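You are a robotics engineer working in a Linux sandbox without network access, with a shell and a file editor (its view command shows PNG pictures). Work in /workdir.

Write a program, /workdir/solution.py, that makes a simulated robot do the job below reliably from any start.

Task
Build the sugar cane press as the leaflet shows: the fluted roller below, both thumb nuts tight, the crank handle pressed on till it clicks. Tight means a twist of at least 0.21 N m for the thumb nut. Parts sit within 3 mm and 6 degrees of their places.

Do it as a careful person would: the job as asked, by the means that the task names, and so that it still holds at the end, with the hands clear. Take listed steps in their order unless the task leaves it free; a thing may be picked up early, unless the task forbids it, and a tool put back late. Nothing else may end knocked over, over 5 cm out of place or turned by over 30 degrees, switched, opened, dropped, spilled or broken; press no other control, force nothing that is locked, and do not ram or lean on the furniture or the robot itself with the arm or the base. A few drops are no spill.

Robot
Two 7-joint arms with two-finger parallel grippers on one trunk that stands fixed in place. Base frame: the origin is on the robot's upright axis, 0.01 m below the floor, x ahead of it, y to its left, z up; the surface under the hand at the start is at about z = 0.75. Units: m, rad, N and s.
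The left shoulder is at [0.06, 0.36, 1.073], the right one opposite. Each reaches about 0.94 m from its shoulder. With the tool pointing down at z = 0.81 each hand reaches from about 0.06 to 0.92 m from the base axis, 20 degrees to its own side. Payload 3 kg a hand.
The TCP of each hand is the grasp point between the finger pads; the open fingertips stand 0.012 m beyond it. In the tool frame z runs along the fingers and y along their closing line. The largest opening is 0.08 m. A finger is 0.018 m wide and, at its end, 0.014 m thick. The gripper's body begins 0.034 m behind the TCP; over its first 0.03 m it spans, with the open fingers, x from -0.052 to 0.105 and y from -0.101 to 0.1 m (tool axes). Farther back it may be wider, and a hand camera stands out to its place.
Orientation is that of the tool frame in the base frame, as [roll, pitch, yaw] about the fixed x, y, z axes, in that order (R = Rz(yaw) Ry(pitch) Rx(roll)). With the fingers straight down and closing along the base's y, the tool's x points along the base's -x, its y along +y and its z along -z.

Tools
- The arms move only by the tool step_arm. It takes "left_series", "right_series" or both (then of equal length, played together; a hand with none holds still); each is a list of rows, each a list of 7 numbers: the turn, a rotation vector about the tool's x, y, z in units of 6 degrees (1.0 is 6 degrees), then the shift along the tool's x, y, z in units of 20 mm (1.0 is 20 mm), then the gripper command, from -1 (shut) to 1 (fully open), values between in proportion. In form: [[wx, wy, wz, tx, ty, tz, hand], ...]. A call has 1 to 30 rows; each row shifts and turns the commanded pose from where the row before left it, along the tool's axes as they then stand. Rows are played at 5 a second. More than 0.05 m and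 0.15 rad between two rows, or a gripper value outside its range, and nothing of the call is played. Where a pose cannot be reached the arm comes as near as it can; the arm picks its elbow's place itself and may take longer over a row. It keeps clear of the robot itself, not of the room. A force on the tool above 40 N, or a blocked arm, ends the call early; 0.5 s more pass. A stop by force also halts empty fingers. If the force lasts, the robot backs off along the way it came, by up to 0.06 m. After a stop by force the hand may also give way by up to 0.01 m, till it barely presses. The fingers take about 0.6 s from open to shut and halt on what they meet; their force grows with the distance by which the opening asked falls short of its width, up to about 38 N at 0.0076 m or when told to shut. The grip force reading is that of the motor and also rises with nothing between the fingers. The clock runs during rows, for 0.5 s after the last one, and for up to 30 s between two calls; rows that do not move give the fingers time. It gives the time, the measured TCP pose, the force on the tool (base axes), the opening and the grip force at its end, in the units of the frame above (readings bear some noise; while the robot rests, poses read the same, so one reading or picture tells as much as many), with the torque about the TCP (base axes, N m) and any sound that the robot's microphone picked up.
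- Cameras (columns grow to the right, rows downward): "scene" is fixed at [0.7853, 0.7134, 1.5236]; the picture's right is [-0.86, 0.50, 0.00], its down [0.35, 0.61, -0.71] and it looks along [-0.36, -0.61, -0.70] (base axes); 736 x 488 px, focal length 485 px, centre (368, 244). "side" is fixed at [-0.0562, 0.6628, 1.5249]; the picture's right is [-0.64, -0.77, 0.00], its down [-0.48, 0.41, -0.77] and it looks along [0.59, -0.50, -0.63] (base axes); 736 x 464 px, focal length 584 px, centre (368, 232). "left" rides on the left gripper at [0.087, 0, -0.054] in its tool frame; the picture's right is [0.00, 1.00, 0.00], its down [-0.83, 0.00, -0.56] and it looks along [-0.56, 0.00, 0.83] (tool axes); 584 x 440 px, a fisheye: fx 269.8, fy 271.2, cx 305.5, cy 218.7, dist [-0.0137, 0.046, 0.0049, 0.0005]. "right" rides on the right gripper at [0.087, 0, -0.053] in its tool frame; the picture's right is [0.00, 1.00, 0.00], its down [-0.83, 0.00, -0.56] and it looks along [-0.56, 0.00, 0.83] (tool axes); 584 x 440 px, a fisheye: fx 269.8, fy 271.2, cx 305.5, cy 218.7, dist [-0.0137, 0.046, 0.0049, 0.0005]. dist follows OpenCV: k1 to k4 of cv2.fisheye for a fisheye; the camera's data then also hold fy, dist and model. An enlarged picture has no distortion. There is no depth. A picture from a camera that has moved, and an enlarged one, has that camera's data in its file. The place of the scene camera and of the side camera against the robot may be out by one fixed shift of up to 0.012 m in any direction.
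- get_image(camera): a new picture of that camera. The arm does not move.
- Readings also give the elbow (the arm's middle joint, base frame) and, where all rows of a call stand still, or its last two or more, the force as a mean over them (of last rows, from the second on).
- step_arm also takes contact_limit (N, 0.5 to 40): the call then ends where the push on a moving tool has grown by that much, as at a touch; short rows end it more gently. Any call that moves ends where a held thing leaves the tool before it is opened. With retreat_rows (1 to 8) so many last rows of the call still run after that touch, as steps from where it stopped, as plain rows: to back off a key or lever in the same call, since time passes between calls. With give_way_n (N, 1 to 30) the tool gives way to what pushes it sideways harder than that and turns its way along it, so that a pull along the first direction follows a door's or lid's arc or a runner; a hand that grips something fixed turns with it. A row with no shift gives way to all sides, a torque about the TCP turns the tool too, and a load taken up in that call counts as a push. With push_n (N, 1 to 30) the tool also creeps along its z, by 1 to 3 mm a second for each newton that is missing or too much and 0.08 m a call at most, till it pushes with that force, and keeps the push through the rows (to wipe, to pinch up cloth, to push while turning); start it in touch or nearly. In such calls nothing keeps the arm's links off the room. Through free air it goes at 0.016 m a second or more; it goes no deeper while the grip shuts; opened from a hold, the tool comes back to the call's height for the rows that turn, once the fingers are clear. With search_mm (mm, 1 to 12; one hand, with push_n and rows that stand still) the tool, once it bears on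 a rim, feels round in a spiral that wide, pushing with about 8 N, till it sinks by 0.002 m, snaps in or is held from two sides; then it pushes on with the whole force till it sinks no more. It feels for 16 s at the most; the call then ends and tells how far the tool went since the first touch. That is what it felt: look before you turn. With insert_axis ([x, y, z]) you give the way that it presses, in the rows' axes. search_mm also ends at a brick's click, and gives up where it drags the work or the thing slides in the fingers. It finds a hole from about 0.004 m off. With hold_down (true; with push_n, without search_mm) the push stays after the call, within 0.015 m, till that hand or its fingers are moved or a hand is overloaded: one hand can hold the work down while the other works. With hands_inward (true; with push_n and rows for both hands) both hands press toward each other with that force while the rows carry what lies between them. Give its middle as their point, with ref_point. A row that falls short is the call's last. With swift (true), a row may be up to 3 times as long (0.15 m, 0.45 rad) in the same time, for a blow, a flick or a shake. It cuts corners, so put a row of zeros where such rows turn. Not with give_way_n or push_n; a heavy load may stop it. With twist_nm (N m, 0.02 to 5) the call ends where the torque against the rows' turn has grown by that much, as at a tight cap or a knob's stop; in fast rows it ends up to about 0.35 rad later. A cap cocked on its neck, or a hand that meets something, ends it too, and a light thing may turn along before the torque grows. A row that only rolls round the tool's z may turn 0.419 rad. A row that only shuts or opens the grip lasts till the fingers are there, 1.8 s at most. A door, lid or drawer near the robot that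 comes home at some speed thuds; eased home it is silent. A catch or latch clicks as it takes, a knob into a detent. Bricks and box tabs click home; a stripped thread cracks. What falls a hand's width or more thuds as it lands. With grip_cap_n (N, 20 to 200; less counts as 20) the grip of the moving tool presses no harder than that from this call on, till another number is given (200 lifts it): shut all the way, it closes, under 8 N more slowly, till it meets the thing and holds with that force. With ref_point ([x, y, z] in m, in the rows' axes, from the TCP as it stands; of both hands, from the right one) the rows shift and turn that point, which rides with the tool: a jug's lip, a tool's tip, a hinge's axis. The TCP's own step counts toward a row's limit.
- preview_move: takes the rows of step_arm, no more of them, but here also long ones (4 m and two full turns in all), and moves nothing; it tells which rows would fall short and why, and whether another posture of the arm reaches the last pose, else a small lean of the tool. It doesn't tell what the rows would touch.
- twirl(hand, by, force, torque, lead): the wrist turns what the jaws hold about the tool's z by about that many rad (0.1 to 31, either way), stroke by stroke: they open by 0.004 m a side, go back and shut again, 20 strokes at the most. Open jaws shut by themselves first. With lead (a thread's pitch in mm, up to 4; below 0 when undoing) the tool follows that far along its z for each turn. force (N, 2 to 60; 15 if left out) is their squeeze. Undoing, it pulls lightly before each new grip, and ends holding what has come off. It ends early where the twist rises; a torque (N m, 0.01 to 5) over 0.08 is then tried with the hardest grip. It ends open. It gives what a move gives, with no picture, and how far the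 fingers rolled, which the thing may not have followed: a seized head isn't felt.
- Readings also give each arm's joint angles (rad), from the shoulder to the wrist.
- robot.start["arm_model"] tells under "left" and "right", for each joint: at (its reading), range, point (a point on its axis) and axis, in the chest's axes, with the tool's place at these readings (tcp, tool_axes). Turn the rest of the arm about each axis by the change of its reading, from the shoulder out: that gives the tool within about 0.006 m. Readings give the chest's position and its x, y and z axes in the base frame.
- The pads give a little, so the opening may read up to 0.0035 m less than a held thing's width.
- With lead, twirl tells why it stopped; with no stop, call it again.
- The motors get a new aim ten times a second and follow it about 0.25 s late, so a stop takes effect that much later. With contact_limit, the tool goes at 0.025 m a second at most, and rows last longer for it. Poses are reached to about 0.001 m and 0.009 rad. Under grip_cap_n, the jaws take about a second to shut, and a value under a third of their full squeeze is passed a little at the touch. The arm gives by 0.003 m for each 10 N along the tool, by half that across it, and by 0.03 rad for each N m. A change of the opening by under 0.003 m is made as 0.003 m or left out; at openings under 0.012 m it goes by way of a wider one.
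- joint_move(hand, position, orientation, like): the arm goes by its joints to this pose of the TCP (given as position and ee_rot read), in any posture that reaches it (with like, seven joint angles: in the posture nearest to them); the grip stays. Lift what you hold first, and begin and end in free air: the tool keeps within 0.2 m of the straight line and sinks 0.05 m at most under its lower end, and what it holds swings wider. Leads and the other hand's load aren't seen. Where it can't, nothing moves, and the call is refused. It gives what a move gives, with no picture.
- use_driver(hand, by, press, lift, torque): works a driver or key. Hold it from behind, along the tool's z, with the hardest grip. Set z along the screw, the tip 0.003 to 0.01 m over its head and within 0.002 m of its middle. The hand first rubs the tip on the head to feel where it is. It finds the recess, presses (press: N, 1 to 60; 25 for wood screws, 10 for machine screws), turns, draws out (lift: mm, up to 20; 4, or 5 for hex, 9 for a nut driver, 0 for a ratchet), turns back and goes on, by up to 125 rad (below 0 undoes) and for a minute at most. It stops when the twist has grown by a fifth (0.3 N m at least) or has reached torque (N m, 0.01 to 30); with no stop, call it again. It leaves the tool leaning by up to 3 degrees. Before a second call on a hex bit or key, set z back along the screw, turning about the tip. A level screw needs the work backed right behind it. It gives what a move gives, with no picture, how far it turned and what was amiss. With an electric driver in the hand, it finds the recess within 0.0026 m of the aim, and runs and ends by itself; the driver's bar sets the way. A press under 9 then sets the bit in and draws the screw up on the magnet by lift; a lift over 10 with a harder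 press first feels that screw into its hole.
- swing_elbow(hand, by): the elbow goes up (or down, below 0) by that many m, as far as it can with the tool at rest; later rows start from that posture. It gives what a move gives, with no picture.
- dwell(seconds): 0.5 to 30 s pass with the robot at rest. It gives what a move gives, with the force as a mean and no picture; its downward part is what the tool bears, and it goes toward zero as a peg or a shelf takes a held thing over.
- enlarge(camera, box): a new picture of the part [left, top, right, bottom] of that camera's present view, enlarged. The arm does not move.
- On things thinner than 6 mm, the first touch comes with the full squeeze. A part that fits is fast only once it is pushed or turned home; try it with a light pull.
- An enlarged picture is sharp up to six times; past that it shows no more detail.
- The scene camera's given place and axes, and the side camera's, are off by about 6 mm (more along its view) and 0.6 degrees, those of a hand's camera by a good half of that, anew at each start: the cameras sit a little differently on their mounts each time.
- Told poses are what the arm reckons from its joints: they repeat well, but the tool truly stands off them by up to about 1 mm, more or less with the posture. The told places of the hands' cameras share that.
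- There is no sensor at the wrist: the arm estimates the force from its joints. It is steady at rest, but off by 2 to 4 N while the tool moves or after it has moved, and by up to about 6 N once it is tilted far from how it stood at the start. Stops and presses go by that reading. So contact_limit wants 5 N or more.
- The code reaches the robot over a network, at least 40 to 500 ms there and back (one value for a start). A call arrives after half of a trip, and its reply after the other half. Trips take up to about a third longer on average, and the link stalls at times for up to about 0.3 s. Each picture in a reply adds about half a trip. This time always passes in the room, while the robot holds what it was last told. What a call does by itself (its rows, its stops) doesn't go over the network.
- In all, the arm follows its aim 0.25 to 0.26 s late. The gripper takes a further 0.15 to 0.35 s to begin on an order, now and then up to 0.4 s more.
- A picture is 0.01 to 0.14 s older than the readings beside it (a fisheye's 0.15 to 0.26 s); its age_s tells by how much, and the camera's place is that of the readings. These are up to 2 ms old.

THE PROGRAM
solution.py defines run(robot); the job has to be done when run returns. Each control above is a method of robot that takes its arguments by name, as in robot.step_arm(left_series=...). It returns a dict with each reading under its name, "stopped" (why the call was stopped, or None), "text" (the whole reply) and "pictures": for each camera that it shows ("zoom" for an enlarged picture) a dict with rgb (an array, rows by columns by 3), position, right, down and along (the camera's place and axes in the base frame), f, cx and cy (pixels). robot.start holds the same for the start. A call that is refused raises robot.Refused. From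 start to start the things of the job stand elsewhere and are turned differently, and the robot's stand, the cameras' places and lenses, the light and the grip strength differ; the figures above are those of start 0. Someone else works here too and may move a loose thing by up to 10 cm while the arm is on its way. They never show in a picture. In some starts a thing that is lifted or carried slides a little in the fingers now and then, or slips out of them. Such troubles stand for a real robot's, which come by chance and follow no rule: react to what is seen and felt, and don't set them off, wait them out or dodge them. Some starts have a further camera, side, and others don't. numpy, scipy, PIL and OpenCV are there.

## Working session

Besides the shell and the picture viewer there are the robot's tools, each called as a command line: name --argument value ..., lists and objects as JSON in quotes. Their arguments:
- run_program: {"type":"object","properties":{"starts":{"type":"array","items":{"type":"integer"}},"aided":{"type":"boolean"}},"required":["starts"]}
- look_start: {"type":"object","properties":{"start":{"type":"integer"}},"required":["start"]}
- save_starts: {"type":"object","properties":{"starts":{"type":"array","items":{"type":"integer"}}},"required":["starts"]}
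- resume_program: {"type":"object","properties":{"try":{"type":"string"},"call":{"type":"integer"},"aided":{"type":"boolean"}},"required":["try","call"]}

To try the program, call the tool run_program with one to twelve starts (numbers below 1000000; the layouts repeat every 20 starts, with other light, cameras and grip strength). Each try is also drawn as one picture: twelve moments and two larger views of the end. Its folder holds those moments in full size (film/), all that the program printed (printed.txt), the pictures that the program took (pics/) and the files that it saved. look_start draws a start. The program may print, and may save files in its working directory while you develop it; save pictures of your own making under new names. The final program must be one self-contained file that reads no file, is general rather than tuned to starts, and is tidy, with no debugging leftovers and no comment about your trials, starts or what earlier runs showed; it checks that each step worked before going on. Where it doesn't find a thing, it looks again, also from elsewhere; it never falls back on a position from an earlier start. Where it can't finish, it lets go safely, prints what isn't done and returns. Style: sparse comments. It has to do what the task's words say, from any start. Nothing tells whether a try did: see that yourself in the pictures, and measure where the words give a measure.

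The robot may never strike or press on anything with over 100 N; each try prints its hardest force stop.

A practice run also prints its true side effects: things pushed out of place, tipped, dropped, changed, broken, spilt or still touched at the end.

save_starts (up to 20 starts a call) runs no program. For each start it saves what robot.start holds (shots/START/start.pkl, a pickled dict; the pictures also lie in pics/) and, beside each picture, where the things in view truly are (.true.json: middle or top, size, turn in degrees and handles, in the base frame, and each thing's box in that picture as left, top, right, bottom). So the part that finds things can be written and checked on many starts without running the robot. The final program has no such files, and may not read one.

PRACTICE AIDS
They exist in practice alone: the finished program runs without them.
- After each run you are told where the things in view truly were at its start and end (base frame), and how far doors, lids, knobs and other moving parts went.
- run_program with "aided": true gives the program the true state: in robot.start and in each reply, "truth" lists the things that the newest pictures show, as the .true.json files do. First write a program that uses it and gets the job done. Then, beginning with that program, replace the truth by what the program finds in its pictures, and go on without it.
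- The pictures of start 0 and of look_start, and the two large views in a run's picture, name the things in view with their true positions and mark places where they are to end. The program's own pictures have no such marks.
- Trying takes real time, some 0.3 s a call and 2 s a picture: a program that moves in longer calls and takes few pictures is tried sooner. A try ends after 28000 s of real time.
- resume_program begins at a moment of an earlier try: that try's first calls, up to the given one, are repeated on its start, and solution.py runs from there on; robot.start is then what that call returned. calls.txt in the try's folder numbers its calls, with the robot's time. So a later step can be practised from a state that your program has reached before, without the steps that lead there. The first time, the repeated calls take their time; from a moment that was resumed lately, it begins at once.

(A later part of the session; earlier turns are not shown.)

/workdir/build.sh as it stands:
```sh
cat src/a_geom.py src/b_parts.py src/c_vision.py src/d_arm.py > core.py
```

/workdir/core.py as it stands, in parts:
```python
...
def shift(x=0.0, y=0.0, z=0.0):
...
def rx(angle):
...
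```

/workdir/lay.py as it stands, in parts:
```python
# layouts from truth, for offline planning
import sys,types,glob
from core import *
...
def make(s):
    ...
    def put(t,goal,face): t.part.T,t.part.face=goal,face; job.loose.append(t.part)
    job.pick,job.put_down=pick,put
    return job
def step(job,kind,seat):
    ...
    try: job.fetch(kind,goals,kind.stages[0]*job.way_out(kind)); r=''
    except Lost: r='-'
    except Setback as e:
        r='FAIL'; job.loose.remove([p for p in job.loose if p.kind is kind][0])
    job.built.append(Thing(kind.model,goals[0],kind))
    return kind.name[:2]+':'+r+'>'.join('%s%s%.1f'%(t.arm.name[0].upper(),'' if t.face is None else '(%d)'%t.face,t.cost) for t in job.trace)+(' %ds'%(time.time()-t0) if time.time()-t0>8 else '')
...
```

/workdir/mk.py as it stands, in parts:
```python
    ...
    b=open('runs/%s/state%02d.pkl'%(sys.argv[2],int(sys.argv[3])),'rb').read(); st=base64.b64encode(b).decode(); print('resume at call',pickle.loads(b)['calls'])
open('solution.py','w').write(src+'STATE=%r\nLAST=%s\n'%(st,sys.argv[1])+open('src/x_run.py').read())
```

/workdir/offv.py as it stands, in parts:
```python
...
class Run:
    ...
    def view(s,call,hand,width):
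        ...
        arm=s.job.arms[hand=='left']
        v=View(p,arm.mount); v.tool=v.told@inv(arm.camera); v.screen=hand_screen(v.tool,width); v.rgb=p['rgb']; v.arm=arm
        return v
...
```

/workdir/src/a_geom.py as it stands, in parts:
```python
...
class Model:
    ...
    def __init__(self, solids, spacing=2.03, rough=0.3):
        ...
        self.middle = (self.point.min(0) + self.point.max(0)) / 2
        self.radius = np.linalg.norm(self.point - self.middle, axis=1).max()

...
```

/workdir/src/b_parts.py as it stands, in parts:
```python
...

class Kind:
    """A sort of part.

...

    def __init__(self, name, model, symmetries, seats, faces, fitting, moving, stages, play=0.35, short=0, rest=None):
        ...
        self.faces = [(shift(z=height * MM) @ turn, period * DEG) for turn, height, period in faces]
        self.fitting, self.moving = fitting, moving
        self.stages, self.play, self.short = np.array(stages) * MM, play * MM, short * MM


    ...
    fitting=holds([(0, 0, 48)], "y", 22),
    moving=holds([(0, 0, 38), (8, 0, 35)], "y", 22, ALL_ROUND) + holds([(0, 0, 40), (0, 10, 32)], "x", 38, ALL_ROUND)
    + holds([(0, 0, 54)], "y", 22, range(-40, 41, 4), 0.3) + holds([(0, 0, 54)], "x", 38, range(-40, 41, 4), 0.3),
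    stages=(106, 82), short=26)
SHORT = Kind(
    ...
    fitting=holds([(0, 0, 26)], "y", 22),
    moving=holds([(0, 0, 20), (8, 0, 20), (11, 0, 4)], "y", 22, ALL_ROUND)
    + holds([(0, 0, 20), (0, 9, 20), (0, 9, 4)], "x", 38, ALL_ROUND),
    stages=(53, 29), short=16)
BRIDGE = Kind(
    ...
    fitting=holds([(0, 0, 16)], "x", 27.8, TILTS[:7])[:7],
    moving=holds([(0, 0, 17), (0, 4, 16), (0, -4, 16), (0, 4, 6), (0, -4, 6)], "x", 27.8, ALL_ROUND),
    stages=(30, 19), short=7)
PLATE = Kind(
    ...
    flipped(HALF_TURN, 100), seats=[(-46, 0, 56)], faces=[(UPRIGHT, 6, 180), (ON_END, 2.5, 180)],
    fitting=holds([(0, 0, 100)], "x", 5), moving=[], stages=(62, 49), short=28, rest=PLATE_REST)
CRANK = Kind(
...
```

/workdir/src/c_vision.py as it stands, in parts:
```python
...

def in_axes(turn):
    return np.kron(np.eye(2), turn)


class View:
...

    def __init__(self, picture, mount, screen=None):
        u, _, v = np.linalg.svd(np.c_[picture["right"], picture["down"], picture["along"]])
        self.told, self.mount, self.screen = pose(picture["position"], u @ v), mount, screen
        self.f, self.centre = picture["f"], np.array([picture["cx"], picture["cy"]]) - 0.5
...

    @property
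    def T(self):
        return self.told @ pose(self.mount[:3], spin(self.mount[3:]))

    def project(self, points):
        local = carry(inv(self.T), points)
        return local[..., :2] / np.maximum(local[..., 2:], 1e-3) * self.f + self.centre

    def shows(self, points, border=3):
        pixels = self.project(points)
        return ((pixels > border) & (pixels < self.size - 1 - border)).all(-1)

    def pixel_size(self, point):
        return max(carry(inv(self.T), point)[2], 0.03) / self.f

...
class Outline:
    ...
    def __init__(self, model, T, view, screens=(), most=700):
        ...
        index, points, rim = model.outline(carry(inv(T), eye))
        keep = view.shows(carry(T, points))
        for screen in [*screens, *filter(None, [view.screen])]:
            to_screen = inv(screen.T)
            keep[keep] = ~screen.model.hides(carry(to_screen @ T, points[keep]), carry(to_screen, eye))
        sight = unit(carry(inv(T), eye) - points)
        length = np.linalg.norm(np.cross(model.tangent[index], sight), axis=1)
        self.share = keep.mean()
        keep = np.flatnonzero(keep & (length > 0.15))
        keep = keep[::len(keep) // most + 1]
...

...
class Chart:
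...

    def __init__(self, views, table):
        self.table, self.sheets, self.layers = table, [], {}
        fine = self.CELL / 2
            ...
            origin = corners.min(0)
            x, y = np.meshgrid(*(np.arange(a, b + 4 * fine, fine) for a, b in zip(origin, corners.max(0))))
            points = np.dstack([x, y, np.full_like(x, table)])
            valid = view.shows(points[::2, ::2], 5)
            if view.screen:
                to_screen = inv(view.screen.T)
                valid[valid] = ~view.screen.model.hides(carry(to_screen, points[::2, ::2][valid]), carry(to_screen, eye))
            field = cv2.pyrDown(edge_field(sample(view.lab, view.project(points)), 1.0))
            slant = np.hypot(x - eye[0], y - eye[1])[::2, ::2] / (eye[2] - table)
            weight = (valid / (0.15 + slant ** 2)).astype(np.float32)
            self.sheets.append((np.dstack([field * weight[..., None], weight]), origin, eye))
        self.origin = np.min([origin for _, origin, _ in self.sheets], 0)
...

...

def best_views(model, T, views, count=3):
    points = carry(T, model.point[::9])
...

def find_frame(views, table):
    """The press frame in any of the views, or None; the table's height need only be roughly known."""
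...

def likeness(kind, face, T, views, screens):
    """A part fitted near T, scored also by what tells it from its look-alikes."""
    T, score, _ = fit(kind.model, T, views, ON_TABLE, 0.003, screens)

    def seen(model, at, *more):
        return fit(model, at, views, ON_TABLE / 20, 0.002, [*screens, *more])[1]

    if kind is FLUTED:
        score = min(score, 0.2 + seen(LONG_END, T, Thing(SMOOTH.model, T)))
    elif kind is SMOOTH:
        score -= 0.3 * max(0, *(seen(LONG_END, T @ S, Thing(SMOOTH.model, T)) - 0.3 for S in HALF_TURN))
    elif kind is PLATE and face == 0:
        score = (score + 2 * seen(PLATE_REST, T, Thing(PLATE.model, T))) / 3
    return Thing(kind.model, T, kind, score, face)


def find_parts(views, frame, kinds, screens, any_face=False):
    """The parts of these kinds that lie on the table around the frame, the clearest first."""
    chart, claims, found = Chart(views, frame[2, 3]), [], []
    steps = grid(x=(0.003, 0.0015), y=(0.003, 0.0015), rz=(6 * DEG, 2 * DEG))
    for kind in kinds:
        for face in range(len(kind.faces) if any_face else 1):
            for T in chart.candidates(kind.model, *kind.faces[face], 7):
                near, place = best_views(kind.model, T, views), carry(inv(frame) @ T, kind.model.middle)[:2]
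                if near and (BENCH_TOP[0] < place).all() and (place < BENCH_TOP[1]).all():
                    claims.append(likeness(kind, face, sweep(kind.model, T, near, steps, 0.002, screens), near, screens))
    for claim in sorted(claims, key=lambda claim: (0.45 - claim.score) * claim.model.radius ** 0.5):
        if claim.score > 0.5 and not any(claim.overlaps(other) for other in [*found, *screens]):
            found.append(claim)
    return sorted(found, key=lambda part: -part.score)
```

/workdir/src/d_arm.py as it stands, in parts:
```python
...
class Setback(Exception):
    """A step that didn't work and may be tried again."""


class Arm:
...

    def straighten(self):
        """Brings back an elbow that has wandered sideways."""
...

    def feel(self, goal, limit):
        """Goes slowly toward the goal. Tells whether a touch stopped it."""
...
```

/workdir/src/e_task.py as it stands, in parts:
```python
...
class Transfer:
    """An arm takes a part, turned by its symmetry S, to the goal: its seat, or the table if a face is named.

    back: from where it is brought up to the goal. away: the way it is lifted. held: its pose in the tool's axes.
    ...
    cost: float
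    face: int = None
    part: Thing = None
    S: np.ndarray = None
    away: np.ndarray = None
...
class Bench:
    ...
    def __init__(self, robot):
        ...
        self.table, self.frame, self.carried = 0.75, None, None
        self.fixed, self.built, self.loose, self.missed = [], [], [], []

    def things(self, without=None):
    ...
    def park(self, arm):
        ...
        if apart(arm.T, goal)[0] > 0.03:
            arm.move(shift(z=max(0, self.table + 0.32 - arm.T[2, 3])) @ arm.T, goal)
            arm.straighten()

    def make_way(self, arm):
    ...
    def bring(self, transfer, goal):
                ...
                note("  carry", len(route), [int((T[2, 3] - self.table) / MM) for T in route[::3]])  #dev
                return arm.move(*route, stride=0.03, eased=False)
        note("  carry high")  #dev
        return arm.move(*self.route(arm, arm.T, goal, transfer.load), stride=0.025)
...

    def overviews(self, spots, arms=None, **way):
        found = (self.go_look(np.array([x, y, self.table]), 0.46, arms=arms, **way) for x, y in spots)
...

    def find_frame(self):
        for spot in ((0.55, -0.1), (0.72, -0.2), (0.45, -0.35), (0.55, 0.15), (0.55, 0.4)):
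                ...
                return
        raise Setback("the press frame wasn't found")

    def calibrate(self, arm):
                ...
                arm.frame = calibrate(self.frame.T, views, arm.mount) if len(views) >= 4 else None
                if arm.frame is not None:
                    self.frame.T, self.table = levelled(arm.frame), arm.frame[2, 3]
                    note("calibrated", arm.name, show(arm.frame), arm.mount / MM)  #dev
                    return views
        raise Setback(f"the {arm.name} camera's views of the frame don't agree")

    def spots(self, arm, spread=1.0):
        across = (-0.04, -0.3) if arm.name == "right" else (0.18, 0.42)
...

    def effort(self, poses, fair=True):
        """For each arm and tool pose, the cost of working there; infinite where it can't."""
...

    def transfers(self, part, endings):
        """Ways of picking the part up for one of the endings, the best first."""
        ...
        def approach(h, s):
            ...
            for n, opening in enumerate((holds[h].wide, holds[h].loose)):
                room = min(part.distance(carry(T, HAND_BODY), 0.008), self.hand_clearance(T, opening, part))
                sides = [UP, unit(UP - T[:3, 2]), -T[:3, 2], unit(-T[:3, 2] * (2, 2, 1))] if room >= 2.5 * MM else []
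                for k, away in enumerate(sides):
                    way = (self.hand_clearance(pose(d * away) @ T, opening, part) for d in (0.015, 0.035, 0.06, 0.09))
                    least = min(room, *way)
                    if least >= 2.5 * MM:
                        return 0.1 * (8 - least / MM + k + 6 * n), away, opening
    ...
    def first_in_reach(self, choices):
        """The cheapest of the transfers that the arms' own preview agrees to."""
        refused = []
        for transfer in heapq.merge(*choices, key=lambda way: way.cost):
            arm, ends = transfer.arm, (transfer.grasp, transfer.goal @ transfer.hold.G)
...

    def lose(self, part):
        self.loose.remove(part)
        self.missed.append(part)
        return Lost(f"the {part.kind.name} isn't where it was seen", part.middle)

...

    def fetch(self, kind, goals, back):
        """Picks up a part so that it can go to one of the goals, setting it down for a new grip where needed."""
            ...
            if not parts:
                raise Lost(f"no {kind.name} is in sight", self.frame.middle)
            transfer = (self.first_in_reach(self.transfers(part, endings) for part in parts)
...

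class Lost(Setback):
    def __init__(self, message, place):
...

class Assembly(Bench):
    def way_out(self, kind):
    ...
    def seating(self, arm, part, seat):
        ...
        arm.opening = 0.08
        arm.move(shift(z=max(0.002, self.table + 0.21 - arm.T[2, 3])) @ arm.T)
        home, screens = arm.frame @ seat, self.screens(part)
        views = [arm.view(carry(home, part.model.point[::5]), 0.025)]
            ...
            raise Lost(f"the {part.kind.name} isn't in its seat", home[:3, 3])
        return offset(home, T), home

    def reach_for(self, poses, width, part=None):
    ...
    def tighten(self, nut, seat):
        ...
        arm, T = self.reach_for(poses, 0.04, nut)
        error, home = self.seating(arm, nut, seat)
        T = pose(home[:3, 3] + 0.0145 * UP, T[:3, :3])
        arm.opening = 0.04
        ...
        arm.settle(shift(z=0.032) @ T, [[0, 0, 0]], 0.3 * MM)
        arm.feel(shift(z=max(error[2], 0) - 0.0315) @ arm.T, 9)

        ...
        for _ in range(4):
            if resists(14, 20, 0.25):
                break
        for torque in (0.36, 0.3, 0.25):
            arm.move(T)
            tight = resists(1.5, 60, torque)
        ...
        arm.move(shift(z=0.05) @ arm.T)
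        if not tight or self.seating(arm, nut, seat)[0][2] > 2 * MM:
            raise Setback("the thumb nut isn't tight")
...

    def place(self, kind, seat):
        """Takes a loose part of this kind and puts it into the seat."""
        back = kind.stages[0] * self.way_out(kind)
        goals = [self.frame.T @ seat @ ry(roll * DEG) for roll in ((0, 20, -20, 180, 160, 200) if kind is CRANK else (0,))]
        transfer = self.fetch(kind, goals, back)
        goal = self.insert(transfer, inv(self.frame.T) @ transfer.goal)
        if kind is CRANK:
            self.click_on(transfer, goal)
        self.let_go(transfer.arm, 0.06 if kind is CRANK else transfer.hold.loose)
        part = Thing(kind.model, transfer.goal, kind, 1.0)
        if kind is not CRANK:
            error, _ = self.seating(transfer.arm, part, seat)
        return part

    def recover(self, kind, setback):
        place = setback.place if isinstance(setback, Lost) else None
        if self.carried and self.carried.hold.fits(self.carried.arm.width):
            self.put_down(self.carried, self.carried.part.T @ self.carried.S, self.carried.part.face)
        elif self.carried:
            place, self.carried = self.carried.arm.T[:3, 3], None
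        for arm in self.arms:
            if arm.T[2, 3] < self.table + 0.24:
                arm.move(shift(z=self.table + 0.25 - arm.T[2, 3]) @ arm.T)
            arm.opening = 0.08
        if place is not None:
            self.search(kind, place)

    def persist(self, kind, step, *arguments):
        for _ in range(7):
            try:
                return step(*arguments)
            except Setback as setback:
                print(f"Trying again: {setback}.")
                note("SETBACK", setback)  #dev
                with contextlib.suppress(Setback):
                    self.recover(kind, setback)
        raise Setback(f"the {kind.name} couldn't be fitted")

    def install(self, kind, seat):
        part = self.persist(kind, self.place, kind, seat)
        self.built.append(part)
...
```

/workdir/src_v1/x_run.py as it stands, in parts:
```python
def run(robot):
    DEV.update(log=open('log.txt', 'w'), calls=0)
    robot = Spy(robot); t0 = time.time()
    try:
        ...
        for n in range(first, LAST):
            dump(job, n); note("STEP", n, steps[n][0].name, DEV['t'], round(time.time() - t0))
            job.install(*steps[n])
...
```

```bash
cd /workdir && cp -r src src_v2 && python3 - <<'E'
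def edit(p,*pairs):
    s=open(p).read()
    for a,b in pairs:
        assert s.count(a)==1,(p,s.count(a),a)
        s=s.replace(a,b)
    open(p,'w').write(s)
open('ed.py','w').write('''def edit(p,*pairs):
    s=open(p).read()
    for a,b in pairs:
        assert s.count(a)==1,(p,s.count(a),a)
        s=s.replace(a,b)
    open(p,'w').write(s)
def block(p,start,end,new):
    s=open(p).read(); assert s.count(start)==1,(s.count(start),start)
    i=s.index(start); j=s.index(end,i+len(start)) if end else len(s)
    open(p,'w').write(s[:i]+new+s[j:])
''')
from ed import block
edit('src/a_geom.py',('''        self.radius = np.linalg.norm(self.point''','''        self.heart = (self.shells[0].min(0) + self.shells[0].max(0)) / 2
        self.radius = np.linalg.norm(self.point'''))
edit('src/b_parts.py',
('''class Kind:''','''def holds_round(middle, size, across, cost=0.0):
    """Holds on a block with the fingers closing along one axis (0 to 2), at its faces and at its edges."""
    line, u, v = np.roll(np.eye(3), -across, 0)
    found = []
    for out in (u, -u, v, -v, u + v, u - v, v - u, -u - v):
        at_face = out @ out == 1
        for inset, tilt, side in itertools.product(
                (8, 0) if at_face else (3,), (0, 18, -18, 36, -36) if at_face else (0, 9, -9, 27, -27, 45, -45), (1, -1)):
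            z = spin(tilt * DEG * line) @ unit(-out)
            G = pose((middle + out * (np.divide(size, 2) - inset)) * MM, np.c_[side * np.cross(line, z), side * line, z])
            found.append(Hold(G, size[across] * MM, cost + 0.03 * (8 - inset)))
    return found


class Kind:'''),
('''        self.fitting, self.moving = fitting, moving
''','''        self.fitting, self.moving, twins = fitting, [], np.zeros((1, 4, 4))
        for hold in moving:
            if np.abs(twins - hold.G).max((1, 2)).min() > 1e-4:
                self.moving.append(hold)
                twins = np.vstack([twins, np.array(symmetries) @ hold.G])
'''),
('''    moving=holds([(0, 0, 38), (8, 0, 35)], "y", 22, ALL_ROUND) + holds([(0, 0, 40), (0, 10, 32)], "x", 38, ALL_ROUND)
    + holds([(0, 0, 54)], "y", 22, range(-40, 41, 4), 0.3) + holds([(0, 0, 54)], "x", 38, range(-40, 41, 4), 0.3),
''','''    moving=[hold for k in range(3) for hold in holds_round((0, 0, 26.5), (38, 22, 53), k, 0.5 * (k == 2))],
'''),
('''    moving=holds([(0, 0, 20), (8, 0, 20), (11, 0, 4)], "y", 22, ALL_ROUND)
    + holds([(0, 0, 20), (0, 9, 20), (0, 9, 4)], "x", 38, ALL_ROUND),
''','''    moving=[hold for k in range(3) for hold in holds_round((0, 0, 11.8), (38, 22, 23.6), k, 0.5 * (k == 2))],
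'''),
('''    moving=holds([(0, 0, 17), (0, 4, 16), (0, -4, 16), (0, 4, 6), (0, -4, 6)], "x", 27.8, ALL_ROUND),
''','''    moving=holds_round((0, 0, 13.35), (27.8, 16, 19.7), 0) + holds_round((0, 0, 10.1), (24, 24, 20.2), 2, 0.2)[:2],
'''))
edit('src/c_vision.py',
('''    def __init__(self, views, table):
        self.table, self.sheets, self.layers = table, [], {}''','''    def __init__(self, views, table, screens=()):
        self.table, self.sheets, self.layers = table, [], {}'''),
('''            x, y = np.meshgrid(*(np.arange(a, b + 4 * fine, fine) for a, b in zip(origin, corners.max(0))))
            points = np.dstack([x, y, np.full_like(x, table)])
            valid = view.shows(points[::2, ::2], 5)
            if view.screen:
                to_screen = inv(view.screen.T)
                valid[valid] = ~view.screen.model.hides(carry(to_screen, points[::2, ::2][valid]), carry(to_screen, eye))
            field = cv2.pyrDown(edge_field(sample(view.lab, view.project(points)), 1.0))
            slant = np.hypot(x - eye[0], y - eye[1])[::2, ::2] / (eye[2] - table)
            weight = (valid / (0.15 + slant ** 2)).astype(np.float32)
''','''            xs, ys = (np.arange(a, b + 8 * fine, fine) for a, b in zip(origin, corners.max(0)))
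            pixels = np.array([view.project(plane(xs, [y], table))[0] for y in ys], np.float32)
            field = cv2.pyrDown(edge_field(sample(view.lab, pixels), 1.0))
            points = plane(xs[2::4], ys[2::4], table)
            slant = np.linalg.norm((points - eye)[..., :2], axis=2) / (eye[2] - table)
            valid = cv2.erode(view.sees(points, screens).astype(np.uint8), None)
            weight = cv2.resize((valid / (0.15 + slant ** 2)).astype(np.float32), field.shape[1::-1])
'''),
('''def in_axes(turn):''','''def plane(xs, ys, z):
    return np.stack(np.meshgrid(xs, ys, z), -1)[:, :, 0]


def in_axes(turn):'''),
('''    def pixel_size(self, point):''','''    def sees(self, points, screens):
        """Which points are in the picture and hidden neither by the screens nor by the hand."""
        seen = self.shows(points)
        for screen in [*screens, self.hand]:
            to_screen = inv(screen.T)
            seen[seen] = ~screen.model.hides(carry(to_screen, points[seen]), carry(to_screen, self.T[:3, 3]))
        return seen

    def pixel_size(self, point):'''),
('''    def __init__(self, picture, mount, screen=None):''','''    def __init__(self, picture, mount, hand):'''),
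('''self.told, self.mount, self.screen = pose(picture["position"], u @ v), mount, screen''','''self.told, self.mount, self.hand = pose(picture["position"], u @ v), mount, hand'''),
('''        keep = view.shows(carry(T, points))
        for screen in [*screens, *filter(None, [view.screen])]:
            to_screen = inv(screen.T)
            keep[keep] = ~screen.model.hides(carry(to_screen @ T, points[keep]), carry(to_screen, eye))
''','''        keep = view.sees(carry(T, points), screens)
'''),
('''        self.share = keep.mean()
''',''),
('''    def shows(self, points, border=3):
        pixels = self.project(points)
        return ((pixels > border) & (pixels < self.size - 1 - border)).all(-1)''','''    def shows(self, points):
        pixels = self.project(points)
        return ((pixels > 3) & (pixels < self.size - 4)).all(-1)'''))
block('src/c_vision.py','def best_views(','def find_frame','''def best_views(model, T, views, screens):
    points = carry(T, model.point[::len(model.point) // 40])
    shares = np.array([view.sees(points, screens).mean() for view in views])
    distances = [np.linalg.norm(view.T[:3, 3] - T[:3, 3]) for view in views]
    return [views[k] for k in np.argsort(distances - shares)[:3] if shares[k] > 0.55]


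''')
block('src/c_vision.py','def likeness(',None,'''def likeness(kind, face, T, views, screens):
    """A part fitted near T, scored also by what tells it from its look-alikes."""
    T, score, _ = fit(kind.model, T, views, ON_TABLE, 0.003, screens)

    def seen(model, at, front):
        return fit(model, at, views, ON_TABLE / 20, 0.002, [*screens, Thing(front, T)])[1]

    if kind is FLUTED:
        score += 0.6 * (min(seen(LONG_END, T, SMOOTH.model), 0.4) - 0.3)
    elif kind is SMOOTH:
        score -= 0.6 * (min(max(seen(LONG_END, T @ S, SMOOTH.model) for S in HALF_TURN), 0.4) - 0.1)
    elif kind is PLATE and face == 0:
        score = (score + 2 * seen(PLATE_REST, T, PLATE.model)) / 3
    return Thing(kind.model, T, kind, score, face)


def find_parts(views, frame, sought, screens):
    """The parts that lie on the table around the frame, the clearest first; sought lists (kind, face)."""
    chart, claims, found = Chart(views, frame[2, 3], screens), [], []
    steps = grid(x=(0.003, 0.0015), y=(0.003, 0.0015), rz=(6 * DEG, 2 * DEG))
    for kind, face in sought:
        model, (lying, period) = kind.model, kind.faces[face]
        for T in chart.candidates(model, lying, period, 7):
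            near, heart = best_views(model, T, views, screens), carry(T, model.heart)
            place = carry(inv(frame), heart)[:2]
            if near and (BENCH_TOP[0] < place).all() and (place < BENCH_TOP[1]).all():
                for S in HALF_TURN[:1 + (period > 4)]:
                    trial = sweep(model, pose(heart) @ S @ pose(-heart) @ T, near, steps, 0.002, screens)
                    claims.append(likeness(kind, face, trial, near, screens))
    for claim in sorted(claims, key=lambda claim: (0.45 - claim.score) * claim.model.radius ** 0.5):
        if claim.score > 0.5 and not any(claim.overlaps(other) for other in [*found, *screens]):
            found.append(claim)
    return sorted(found, key=lambda part: -part.score)


''')
E
sed -i 's/v=View(p,arm.mount); v.tool=v.told@inv(arm.camera); v.screen=/v=View(p,arm.mount,None); v.tool=v.told@inv(arm.camera); v.hand=/' offv.py
python3 mk.py 12; cat > t9.py <<'E'
import resource
from dg import *
for name in RUNS[int(sys.argv[1])::2]:
    if '107' in name: continue
    R,job=load(name,0); V=survey_views(R); t=time.time()
    F=find_parts(V,job.frame.T,[(k,0) for k in ORDER],job.fixed[:2]); want={k:len(k.seats) for k in ORDER}; out=[]; extra=[]
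    for p in F:
        (out if want[p.kind]>0 else extra).append(p); want[p.kind]-=1
    new=[p for p in out if not any(q.kind is p.kind and np.linalg.norm(q.middle-p.middle)<0.006 for q in job.loose)]
    f=lambda L:['%s %.2f'%(p.kind.name[:5],p.score) for p in L]
    print(name[9:],'%.0fs'%(time.time()-t),'missing',[k.name for k in ORDER if want[k]>0],'low',f(out[-3:]),'extra',f(extra),'new',f(new),resource.getrusage(0).ru_maxrss>>10,flush=True)
E
python3 t9.py 0 > o1.txt & python3 t9.py 1 > o2.txt; wait; cat o1.txt o2.txt
```

```text
1 11s missing [] low ['short 0.75', 'smoot 0.69', 'crank 0.65'] extra [] new [] 339
3 12s missing [] low ['short 0.78', 'smoot 0.78', 'short 0.77'] extra [] new [] 347
11 10s missing [] low ['smoot 0.76', 'short 0.75', 'short 0.64'] extra [] new [] 347
5 11s missing [] low ['crank 0.76', 'short 0.75', 'short 0.67'] extra [] new [] 347
7 12s missing [] low ['feed  0.77', 'short 0.77', 'short 0.71'] extra [] new [] 347
9 11s missing [] low ['short 0.76', 'crank 0.76', 'short 0.74'] extra [] new [] 347
105 10s missing ['short block'] low ['crank 0.61', 'tall  0.60', 'tall  0.53'] extra [] new [] 347
112 10s missing [] low ['flute 0.75', 'short 0.73', 'short 0.66'] extra [] new [] 347
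106 11s missing [] low ['tall  0.71', 'flute 0.71', 'smoot 0.68'] extra [] new [] 347
109 11s missing [] low ['tall  0.78', 'short 0.65', 'short 0.61'] extra [] new [] 350
111 11s missing [] low ['short 0.73', 'crank 0.73', 'flute 0.72'] extra [] new [] 350
114 12s missing [] low ['short 0.68', 'tall  0.68', 'tall  0.53'] extra [] new [] 350
116 10s missing [] low ['tall  0.78', 'short 0.78', 'short 0.72'] extra [] new [] 350
2 11s missing [] low ['short 0.74', 'smoot 0.73', 'tall  0.59'] extra [] new [] 327
10 11s missing [] low ['smoot 0.74', 'short 0.71', 'short 0.69'] extra ['short 0.51'] new [] 340
4 10s missing [] low ['smoot 0.76', 'short 0.73', 'short 0.68'] extra ['juice 0.51'] new [] 343
6 10s missing [] low ['tall  0.74', 'short 0.74', 'smoot 0.73'] extra [] new [] 343
8 11s missing [] low ['flute 0.74', 'short 0.71', 'crank 0.64'] extra [] new [] 343
104 11s missing [] low ['smoot 0.76', 'short 0.75', 'tall  0.74'] extra ['juice 0.53'] new [] 343
108 10s missing [] low ['thumb 0.67', 'short 0.60', 'short 0.58'] extra [] new [] 345
102 11s missing [] low ['short 0.72', 'flute 0.72', 'smoot 0.59'] extra [] new ['flute 0.72', 'smoot 0.59'] 345
110 11s missing [] low ['short 0.74', 'tall  0.72', 'short 0.71'] extra [] new [] 345
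113 12s missing [] low ['flute 0.70', 'smoot 0.67', 'short 0.66'] extra [] new ['flute 0.70', 'smoot 0.67'] 350
115 10s missing [] low ['flute 0.72', 'smoot 0.69', 'crank 0.68'] extra [] new [] 350
118 11s missing [] low ['tall  0.75', 'short 0.73', 'smoot 0.71'] extra [] new [] 350
```

```bash
cd /workdir && python3 - <<'E'
from ed import *
P='src/e_task.py'
edit('src/b_parts.py',('''fitting=holds([(0, 0, 100)], "x", 5), moving=[], stages=(62, 49), short=28, rest=PLATE_REST)''',
'''fitting=holds([(0, 0, 100)], "x", 5), moving=holds([(10.1, 0, 50)], "y", 18.6, [-90])[1:],
    stages=(62, 49), short=28, rest=PLATE_REST)'''))
block('src/d_arm.py','    def straighten(self):','    def feel(','''    def rise(self, height):
        if self.T[2, 3] < height - MM:
            self.move(shift(z=height - self.T[2, 3]) @ self.T)

    def swing(self, goal):
        """Goes to the goal through free air, into the arm's usual posture."""
        try:
            self.call("joint_move", hand=self.name, position=goal[:3, 3].tolist(), like=self.postures([goal])[0][0].tolist(),
                      orientation=Rotation.from_matrix(goal[:3, :3]).as_euler("xyz").tolist())
        except Setback:
            self.move(goal)

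''')
edit(P,
('''            arm.move(shift(z=max(0, self.table + 0.32 - arm.T[2, 3])) @ arm.T, goal)
            arm.straighten()
''','''            arm.rise(self.table + 0.25)
            with contextlib.suppress(Setback):
                arm.rise(self.table + 0.35)
            arm.swing(goal)
'''),
('''        self.fixed, self.built, self.loose, self.missed = [], [], [], []
''','''        self.fixed, self.built, self.loose, self.missed, self.shunned = [], [], [], [], []
'''),
('''                if arm.frame is not None:
                    self.frame.T, self.table = levelled(arm.frame), arm.frame[2, 3]
                    note("calibrated", arm.name, show(arm.frame), arm.mount / MM)  #dev
                    return views
''','''                if arm.frame is not None:
                    backward = np.argmax([fit(FRAME, arm.frame @ S, views, ANCHORED, 0.002)[1] for S in HALF_TURN])
                    self.frame.T, self.table = levelled(arm.frame @ HALF_TURN[backward]), arm.frame[2, 3]
                    if not backward:
                        note("calibrated", arm.name, show(arm.frame), arm.mount / MM)  #dev
                        return views
'''),
('''                room = min(part.distance(carry(T, HAND_BODY), 0.008), self.hand_clearance(T, opening, part))
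                sides = [UP, unit(UP - T[:3, 2]), -T[:3, 2], unit(-T[:3, 2] * (2, 2, 1))] if room >= 2.5 * MM else []
''','''                room = self.hand_clearance(T, opening, None)
                sides = [UP, unit(UP - T[:3, 2]), -T[:3, 2], unit(-T[:3, 2] * (2, 2, 1))] if room >= 2.2 * MM else []
'''),
('''                    way = (self.hand_clearance(pose(d * away) @ T, opening, part) for''','''                    way = (self.hand_clearance(pose(d * away) @ T, opening, None) for'''),
('''                    if least >= 2.5 * MM:''','''                    if least >= 2.2 * MM:'''),
('''        refused = []
''','''        refused = list(self.shunned)
'''),
('''        arm.move(shift(z=max(0.002, self.table + 0.21 - arm.T[2, 3])) @ arm.T)
''','''        arm.rise(max(arm.T[2, 3] + 0.002, self.table + 0.21))
'''))
block(P,'    def overviews(self','    def find_frame(self','''    def overviews(self, spots, arms=None, distance=0.46, **way):
        found = (self.go_look(np.array([x, y, self.table]), distance, arms=arms, **way) for x, y in spots)
        return [arm.view() for arm in found if arm]

    def close_ups(self, place, distance):
        return [view for slant, turn in ((0, -15), (24, 30)) for view in self.overviews([place[:2]], None, distance, slant=slant, turn=turn)]

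''')
block(P,'    def spots(self','    def effort(self','''    def tour(self, arm, spread=1.0, slant=0):
        """Views of this arm's half of the table."""
        across = np.repeat((-0.04, -0.3) if arm.name == "right" else (0.18, 0.42), 2)
        spots = carry(self.frame.T, spread * np.c_[(-0.12, 0.12, 0.12, -0.12), across, np.zeros(4)])
        return self.overviews(spots[:, :2], [arm], slant=slant)

    def survey(self):
        self.find_frame()
        close, views = [], []
        for arm in self.arms:
            close += self.calibrate(arm)
            views += self.tour(arm)
        self.fixed += [find_leaflet(views + close, self.frame.T), Thing(SURROUNDINGS, self.frame.T)]
        del close
        self.take_stock(views)
        self.search()

    def screens(self, without=None):
        return [thing for thing in [self.frame, *self.built, *self.loose] if thing is not without]

    def misses(self, part):
        """How often such a part was sought in vain at that place."""
        return sum(part.kind is other.kind and part.overlaps(other) for other in self.missed)

    def lacking(self):
        known = [part.kind for part in self.loose + self.built if part.score > 0.55]
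        return [kind for kind in ORDER if known.count(kind) < len(kind.seats)]

    def take_stock(self, views, any_face=()):
        """Replaces the loose parts by what the views show, keeping those that lie outside them."""
        wanted = {kind: len(kind.seats) - sum(part.kind is kind for part in self.built) for kind in ORDER}
        sought = [(kind, face) for kind in ORDER if wanted[kind] for face in range(len(kind.faces) if kind in any_face else 1)]
        screens = [*self.fixed[:2], *self.built]
        found = find_parts(views, self.frame.T, sought, screens, self.fixed[3:]) if views else []
        for part in found:
            part.score -= 0.08 * self.misses(part)
        for part in self.loose:
            if not any(part.overlaps(other) and other.score > part.score - 0.15 for other in found):
                if best_views(part.model, part.T, views, screens):
                    part.score = min(part.score - 0.15, 0.55)
                found = [other for other in found if not part.overlaps(other)] + [part]
        old = self.loose  #dev
        self.loose = []
        for part in sorted(found, key=lambda part: -part.score):
            if not old or part.kind in any_face: note("  found", part.kind.name, part.face, show(part.T), round(part.score, 2), wanted[part.kind], "old" * (part in old))  #dev
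            if wanted[part.kind] and part.score > 0.45:
                wanted[part.kind] -= 1
                self.loose.append(part)
                if part.kind.rest and part.face == 0 and all(apart(part.T, rest.T)[0] > 0.005 for rest in self.fixed):
                    self.fixed.append(Thing(part.kind.rest, part.T))

    def search(self, near=None):
        """Looks for what is lacking: near a place, then all over the table from several sides."""
        for way in [None] * (near is not None) + [(1, 16), (1.3, 0), (0.7, -16)]:
            lacking, known = self.lacking(), [part.middle for part in self.loose if part.score > 0.55]
            if not lacking:
                break
            views = [view for arm in self.arms for view in self.tour(arm, *way)] if way else self.close_ups(near, 0.4)
            self.take_stock(views, lacking)
            for part in list(self.loose):
                if part.score <= 0.55 or all(np.linalg.norm(part.middle - place) > 0.005 for place in known):
                    self.take_stock(self.close_ups(part.middle, 0.27), [part.kind])

''')
edit('src/c_vision.py',('def find_parts(views, frame, sought, screens):','def find_parts(views, frame, sought, screens, rests):'),
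('''for other in [*found, *screens]):''','''for other in [*found, *screens, *rests * (claim.face > 0)]):'''))
edit(P,('''    def transfers(self, part, endings):''','''    def handovers(self, part, endings):
        """Ways of raising the part aslant toward the other hand."""
        place = shift(0.52, self.frame.T[1, 3] + 0.27, self.table + 0.2)
        found = []
        for arm, hold in itertools.product(self.arms, part.kind.moving if part.kind is PLATE else ()):
            goal = place @ rx(arm.sign * 45 * DEG) @ rz(arm.sign * 90 * DEG) @ DOWN @ inv(hold.G)
            takings = [dataclasses.replace(way, part=part, S=S) for way in endings for S in HALF_TURN
                       if way.arm is not arm and way.hold.G[2, 2] < -0.999]
            for way in takings:
                way.cost += way.arm.postures([goal @ way.S @ way.hold.G])[1][0]
            if takings:
                onward = min(takings, key=lambda way: way.cost)
                found.append(Transfer(arm, hold, goal, 0 * UP, onward.cost, onward=onward))
        return found

    def transfers(self, part, endings):'''),
('''    face: int = None
''','''    face: int = None
    onward: object = None
'''),
('''    """An arm takes a part, turned by its symmetry S, to the goal: its seat, or the table if a face is named.
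''','''    """An arm takes a part, turned by its symmetry S, to its seat, onto a face on the table, or onward to the other hand.
'''))
block(P,'    def fetch(self','class Lost(','''    def hand_over(self, giving):
        taking, part = giving.onward, giving.part
        giver, taker = giving.arm, taking.arm
        self.bring(giving, giving.goal)
        self.see_in_hand(giving, [giver.view(carry(giver.T, giving.load), 0.02)])
        T = taker.frame @ inv(giver.frame) @ giving.T @ taking.S
        taker.opening = 0.04
        taker.move(T @ taking.hold.G @ shift(z=-0.12), T @ taking.hold.G @ shift(z=-0.04))
        seen, score, _ = fit(part.model, T, [taker.view(carry(T, part.model.point[::5]), 0.02)], ANCHORED, 0.004,
                             [hand_screen(giver.T, giver.width)])
        note("  handover", round(score, 2), offset(T, seen) * UNITS)  #dev
        T = seen if score > 0.5 else T
        taker.grip(taking.hold.wide)
        if not taker.feel(T @ taking.hold.G, 9):
            taker.grip(0.0)
        note("  taken", taker.width, taker.force, giver.force)  #dev
        if not taking.hold.fits(taker.width):
            taker.grip(taking.hold.wide)
            taker.move(taker.T @ shift(z=-0.12))
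            self.park(taker)
            raise Setback(f"the {part.kind.name} couldn't be handed over")
        taking.held, self.carried = inv(taker.T) @ T, taking
        giver.grip(giving.opening)
        giver.move(giver.T @ shift(z=-0.02), giver.T @ shift(z=-0.1), stride=0.02)
        self.park(giver)
        return taking

    def fetch(self, kind, goals, back):
        """Picks up a part so that it can go to one of the goals, taking a new grip on the way where needed."""
        endings = self.endings(kind, goals, back)
        for _ in range(6):
            parts = [part for part in self.loose if part.kind is kind]
            if not parts:
                raise Setback(f"no {kind.name} is in sight")
            transfer = (self.first_in_reach(self.transfers(part, endings) for part in parts)
                        or self.first_in_reach(self.transfers(part, self.handovers(part, endings)) for part in parts)
                        or self.first_in_reach(self.transfers(part, self.stopovers(part, endings)) for part in parts))
            self.shunned = [(transfer.arm, transfer.grasp)] if transfer else []
            if not transfer:
                raise self.lose(parts[0], "can't be taken as it seems to lie")
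            self.pick(transfer)
            if transfer.onward:
                return self.hand_over(transfer)
            if transfer.face is None:
                return transfer
            self.put_down(transfer, transfer.goal, transfer.face)
        raise Setback(f"no grip takes the {kind.name} to its seat")


''')
edit(P,('''    def lose(self, part):''','''    def lose(self, part, why="isn't where it was seen"):'''),
('''f"the {part.kind.name} isn't where it was seen"''','''f"the {part.kind.name} {why}"'''),
('''        return offset(home, T), home
''','''        return T, home
'''),
('''        error, home = self.seating(arm, nut, seat)
''','''        seen, home = self.seating(arm, nut, seat)
'''),
('''shift(z=max(error[2], 0) - 0.0315)''','''shift(z=max((seen - home)[2, 3], 0) - 0.0315)'''),
('''            if resists(14, 20, 0.25):
                break
''','''            if resists(14, 20, 0.25):
                break
            arm.move(shift(z=(arm.T - T)[2, 3]) @ T)
'''),
('''        if not tight or self.seating(arm, nut, seat)[0][2] > 2 * MM:''','''        if not tight or apart(*self.seating(arm, nut, seat))[0] > 2.5 * MM:'''))
block(P,'    def place(self',None,'''    def place(self, kind, seat):
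        """Takes a loose part of this kind and puts it into the seat."""
        back = kind.stages[0] * self.way_out(kind)
        goals = [self.frame.T @ seat @ ry(roll * DEG) for roll in ((0, 20, -20, 180, 160, 200) if kind is CRANK else (0,))]
        transfer = self.fetch(kind, goals, back)
        part = Thing(kind.model, transfer.goal, kind, 1.0, 0)
        try:
            goal = self.insert(transfer, inv(self.frame.T) @ transfer.goal)
            if kind is CRANK:
                self.click_on(transfer, goal)
        except Setback:
            over_seat = np.linalg.norm((transfer.T - transfer.goal)[:2, 3]) < 0.01
            if transfer.holding or kind is CRANK or not over_seat:
                raise
        self.let_go(transfer.arm, 0.06 if kind is CRANK else transfer.hold.loose)
        if kind is not CRANK:
            seen, home = self.seating(transfer.arm, part, seat)
            distance, angle = apart(seen, home)
            if distance > (9 if kind is NUT else 2.3) * MM or angle > 4 * DEG:
                part.T = seen
                self.loose.append(part)
                raise Setback(f"the {kind.name} sits {distance / MM:.1f} mm off")
        return part

    def recover(self, setback):
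        """Sets down what is held, clears the hands and finds what was lost."""
        place, transfer = setback.place, self.carried
        if transfer and transfer.holding:
            self.put_back(transfer)
        elif transfer:
            place, self.carried = transfer.arm.T[:3, 3], None
        for arm in self.arms:
            arm.rise(self.table + 0.25)
            arm.opening = 0.08
            if place is None:
                self.park(arm)
        self.search(place)

    def persist(self, step, *arguments):
        for tries_left in range(7, -1, -1):
            try:
                if self.carried:
                    raise Setback("a hand isn't free")
                return step(*arguments)
            except Setback as setback:
                note("SETBACK", setback)  #dev
                if not tries_left:
                    raise
                print(f"Trying again: {setback}.")
                with contextlib.suppress(Setback):
                    self.recover(setback)

    def install(self, kind, seat):
        part = self.persist(self.place, kind, seat)
        self.built.append(part)
        if kind in (NUT, CRANK):
            self.persist(self.tighten if kind is NUT else self.hang, part, seat)


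def clicked(reply):
    return any(word in str(reply.get("heard")) for word in ("snap", "click"))
''')
block(P,'class Lost(','class Assembly','')
edit(P,('return Lost(','return Setback('),('raise Lost(','raise Setback('),
('''    @property
    def load(self):''','''    @property
    def holding(self):
        return self.hold.fits(self.arm.width)

    @property
    def load(self):'''),
('''    def hand_over(self''','''    def put_back(self, transfer):
        self.put_down(transfer, transfer.part.T @ transfer.S, transfer.part.face)

    def hand_over(self'''),
('''                return arm.move(*route, stride=0.03, eased=False)
''','''                chaos(transfer, route)  #dev
                return arm.move(*route, stride=0.03, eased=False)
'''))
edit('src/d_arm.py',('''    """A step that didn't work and may be tried again."""
''','''    """A step that didn't work and may be tried again; place is where a part was lost."""

    def __init__(self, message, place=None):
        super().__init__(message)
        self.place = place
'''))
open('src/x_dev.py','a').write('''
def chaos(transfer, route):
    drops = DEV.get('drops', {})
    if DEV.get('step') in drops:
        lo, hi = drops.pop(DEV['step']); arm = transfer.arm
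        k = max(1, int(len(route) * DEV['rng'].uniform(lo, hi)))
        rows = arm.rows(arm.course(route[:k + 3], 0.03, 0.14, eased=False))
        for r in rows[-3:]: r[6] = max(arm.width + 0.008, 0.013) / 0.04 - 1
        for i in range(-len(rows) // 30 * 30, 0, 30): arm.call("step_arm", **{arm.name + "_series": rows[i:i + 30 or None]})
        note("CHAOS", k, len(route), show(transfer.T)); arm.grip(0.0); raise Setback("test drop")
''')
edit('src/x_run.py',('''            dump(job, n); note''','''            DEV['step'] = n; dump(job, n); note'''),
('''calls=0)
''','''calls=0, drops=dict(DROPS), rng=np.random.default_rng(int(robot.start['left_position'][0] * 1e4)))
'''))
edit('mk.py',("LAST=%s\\n'%(st,sys.argv[1])","LAST=%s\\nDROPS=%s\\n'%(st,sys.argv[1],os.environ.get('DROPS','{}'))"),("import sys,","import os,sys,"))
edit('lay.py',('''    except Lost: r='-'
    except Setback as e:
        r='FAIL'; job.loose.remove([p for p in job.loose if p.kind is kind][0])
''','''    except Setback as e: r='-' if 'in sight' in str(e) else 'FAIL'
'''),("    job.pick,job.put_down=pick,put","    job.pick,job.put_down,job.hand_over=pick,put,lambda t:job.trace.append(t.onward)"))
E
python3 mk.py 12; python3 lay.py 0 2 4 6 8 10 12 14 16 18 > o1.txt & python3 lay.py 1 3 5 7 9 11 13 15 17 19 > o2.txt; wait; cat o1.txt o2.txt; DROPS='{10:(0.3,0.4)}' python3 mk.py 11 021_start110 10
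```

```text
0 ju:R0.5 fl:L0.2 ta:R0.4 ta:L1.4 sm:R0.0 sh:R0.4 sh:L0.5 to:R0.3 th:R0.6 th:R0.8 fe:L0.8 cr:L0.3
2 ju:R0.8 fl:R0.5 ta:L0.4 ta:L(0)2.3>R0.3 sm:R0.1 sh:R0.4 sh:L0.6 to:R0.3 th:R0.8 th:R0.8 fe:R0.7 cr:L0.5
4 ju:R0.7 fl:R0.6 ta:L(0)2.5>L0.3 14s ta:L(0)2.6>R0.3 sm:R0.2 sh:L0.4 sh:L0.6 to:R0.3 th:R0.6 th:R0.8 fe:R0.7 cr:R0.8
6 ju:R0.8 fl:L0.2 ta:L0.4 ta:L0.3 sm:L0.3 sh:R0.4 sh:R0.6 to:L0.3 th:R0.5 th:R0.8 fe:L0.7 cr:L(0)2.9>R0.4
8 ju:L0.7 fl:R0.3 ta:L0.3 ta:R0.3 sm:R0.0 sh:L0.4 sh:L0.8 to:R0.5 th:R0.8 th:R(0)3.1>R0.4 8s fe:L0.7 cr:R0.8
10 ju:R0.7 fl:R0.3 ta:L0.3 ta:R0.3 sm:R0.0 sh:R0.4 sh:L0.5 to:R0.3 th:R0.4 th:R0.8 fe:L0.7 cr:R0.8
12 ju:R0.8 fl:R0.5 ta:L0.5 ta:L0.4 sm:R0.1 sh:R0.4 sh:L0.5 to:R0.3 th:R0.9 th:R1.1 fe:R0.7 cr:R0.9
14 ju:R0.6 fl:R0.3 ta:L0.3 ta:R0.3 sm:R0.0 sh:L0.4 sh:L0.9 to:R0.3 th:R0.7 th:R0.8 fe:L0.7 cr:R0.7
16 ju:R0.8 fl:R0.2 ta:R0.3 ta:R(0)3.4>R0.3 sm:R0.4 sh:R0.5 sh:R0.5 to:L(0)2.9>R0.3 th:R0.6 th:R0.8 fe:R0.7 cr:R0.5
18 ju:R0.6 fl:R0.6 ta:L0.3 ta:L0.4 sm:R0.2 sh:L0.4 sh:R0.6 to:R0.3 th:R0.6 th:R1.5 fe:R0.7 cr:R0.9
1 ju:R0.9 fl:R1.0 ta:L0.3 ta:R0.3 sm:R0.3 sh:L0.5 sh:L0.7 to:R0.6 th:R0.8 th:R0.8 fe:L0.7 cr:R1.0
3 ju:R0.8 fl:R0.5 ta:L0.3 ta:R0.3 sm:R0.3 sh:R0.4 sh:L0.5 to:R0.3 th:R0.8 th:R0.8 fe:L0.7 cr:R0.8
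5 ju:L0.9 fl:L0.2 ta:R0.4 ta:R0.3 sm:L0.1 sh:R0.4 sh:R(0)2.9>R0.4 12s to:L0.7 th:R0.6 th:R0.8 fe:L0.7 cr:L0.7
7 ju:R0.7 fl:R0.6 ta:L0.3 ta:R0.3 sm:R0.2 sh:L0.4 sh:R0.6 to:R0.7 th:R0.8 th:R0.8 fe:R0.7 cr:R0.9
9 ju:R0.3 fl:R0.2 ta:L0.3 ta:R0.3 sm:R0.0 sh:L0.4 sh:R0.4 to:R0.4 th:R0.6 th:R0.8 fe:R0.7 cr:R0.6
11 ju:R0.9 fl:R0.7 ta:L0.3 ta:L0.4 sm:R0.2 sh:L0.4 sh:L(0)2.5>L0.4 10s to:R0.3 th:R0.8 th:R0.8 fe:R0.7 cr:R0.8
13 ju:R0.7 fl:R0.6 ta:L0.5 ta:R0.3 sm:R0.1 sh:L0.5 sh:R(0)2.5>R0.4 10s to:R0.3 th:R0.4 th:R0.8 fe:L0.7 cr:R0.9
15 ju:L0.7 fl:R1.5 ta:L0.3 ta:R0.3 sm:R0.5 sh:L0.4 sh:L0.6 to:R0.4 th:R0.7 th:R0.8 fe:R0.7 cr:L1.2
17 ju:R0.8 fl:R0.9 ta:L0.4 ta:R0.6 sm:R0.3 sh:L0.5 sh:R0.6 to:R0.5 th:R0.6 th:R0.8 fe:R0.7 cr:L0.3
19 ju:R0.8 fl:R0.9 ta:L0.4 ta:R0.3 sm:R0.3 sh:R0.5 sh:L0.8 to:R(0)2.3>R0.3 th:R0.6 th:R1.2 fe:R0.7 cr:R1.0
resume at call 347
```

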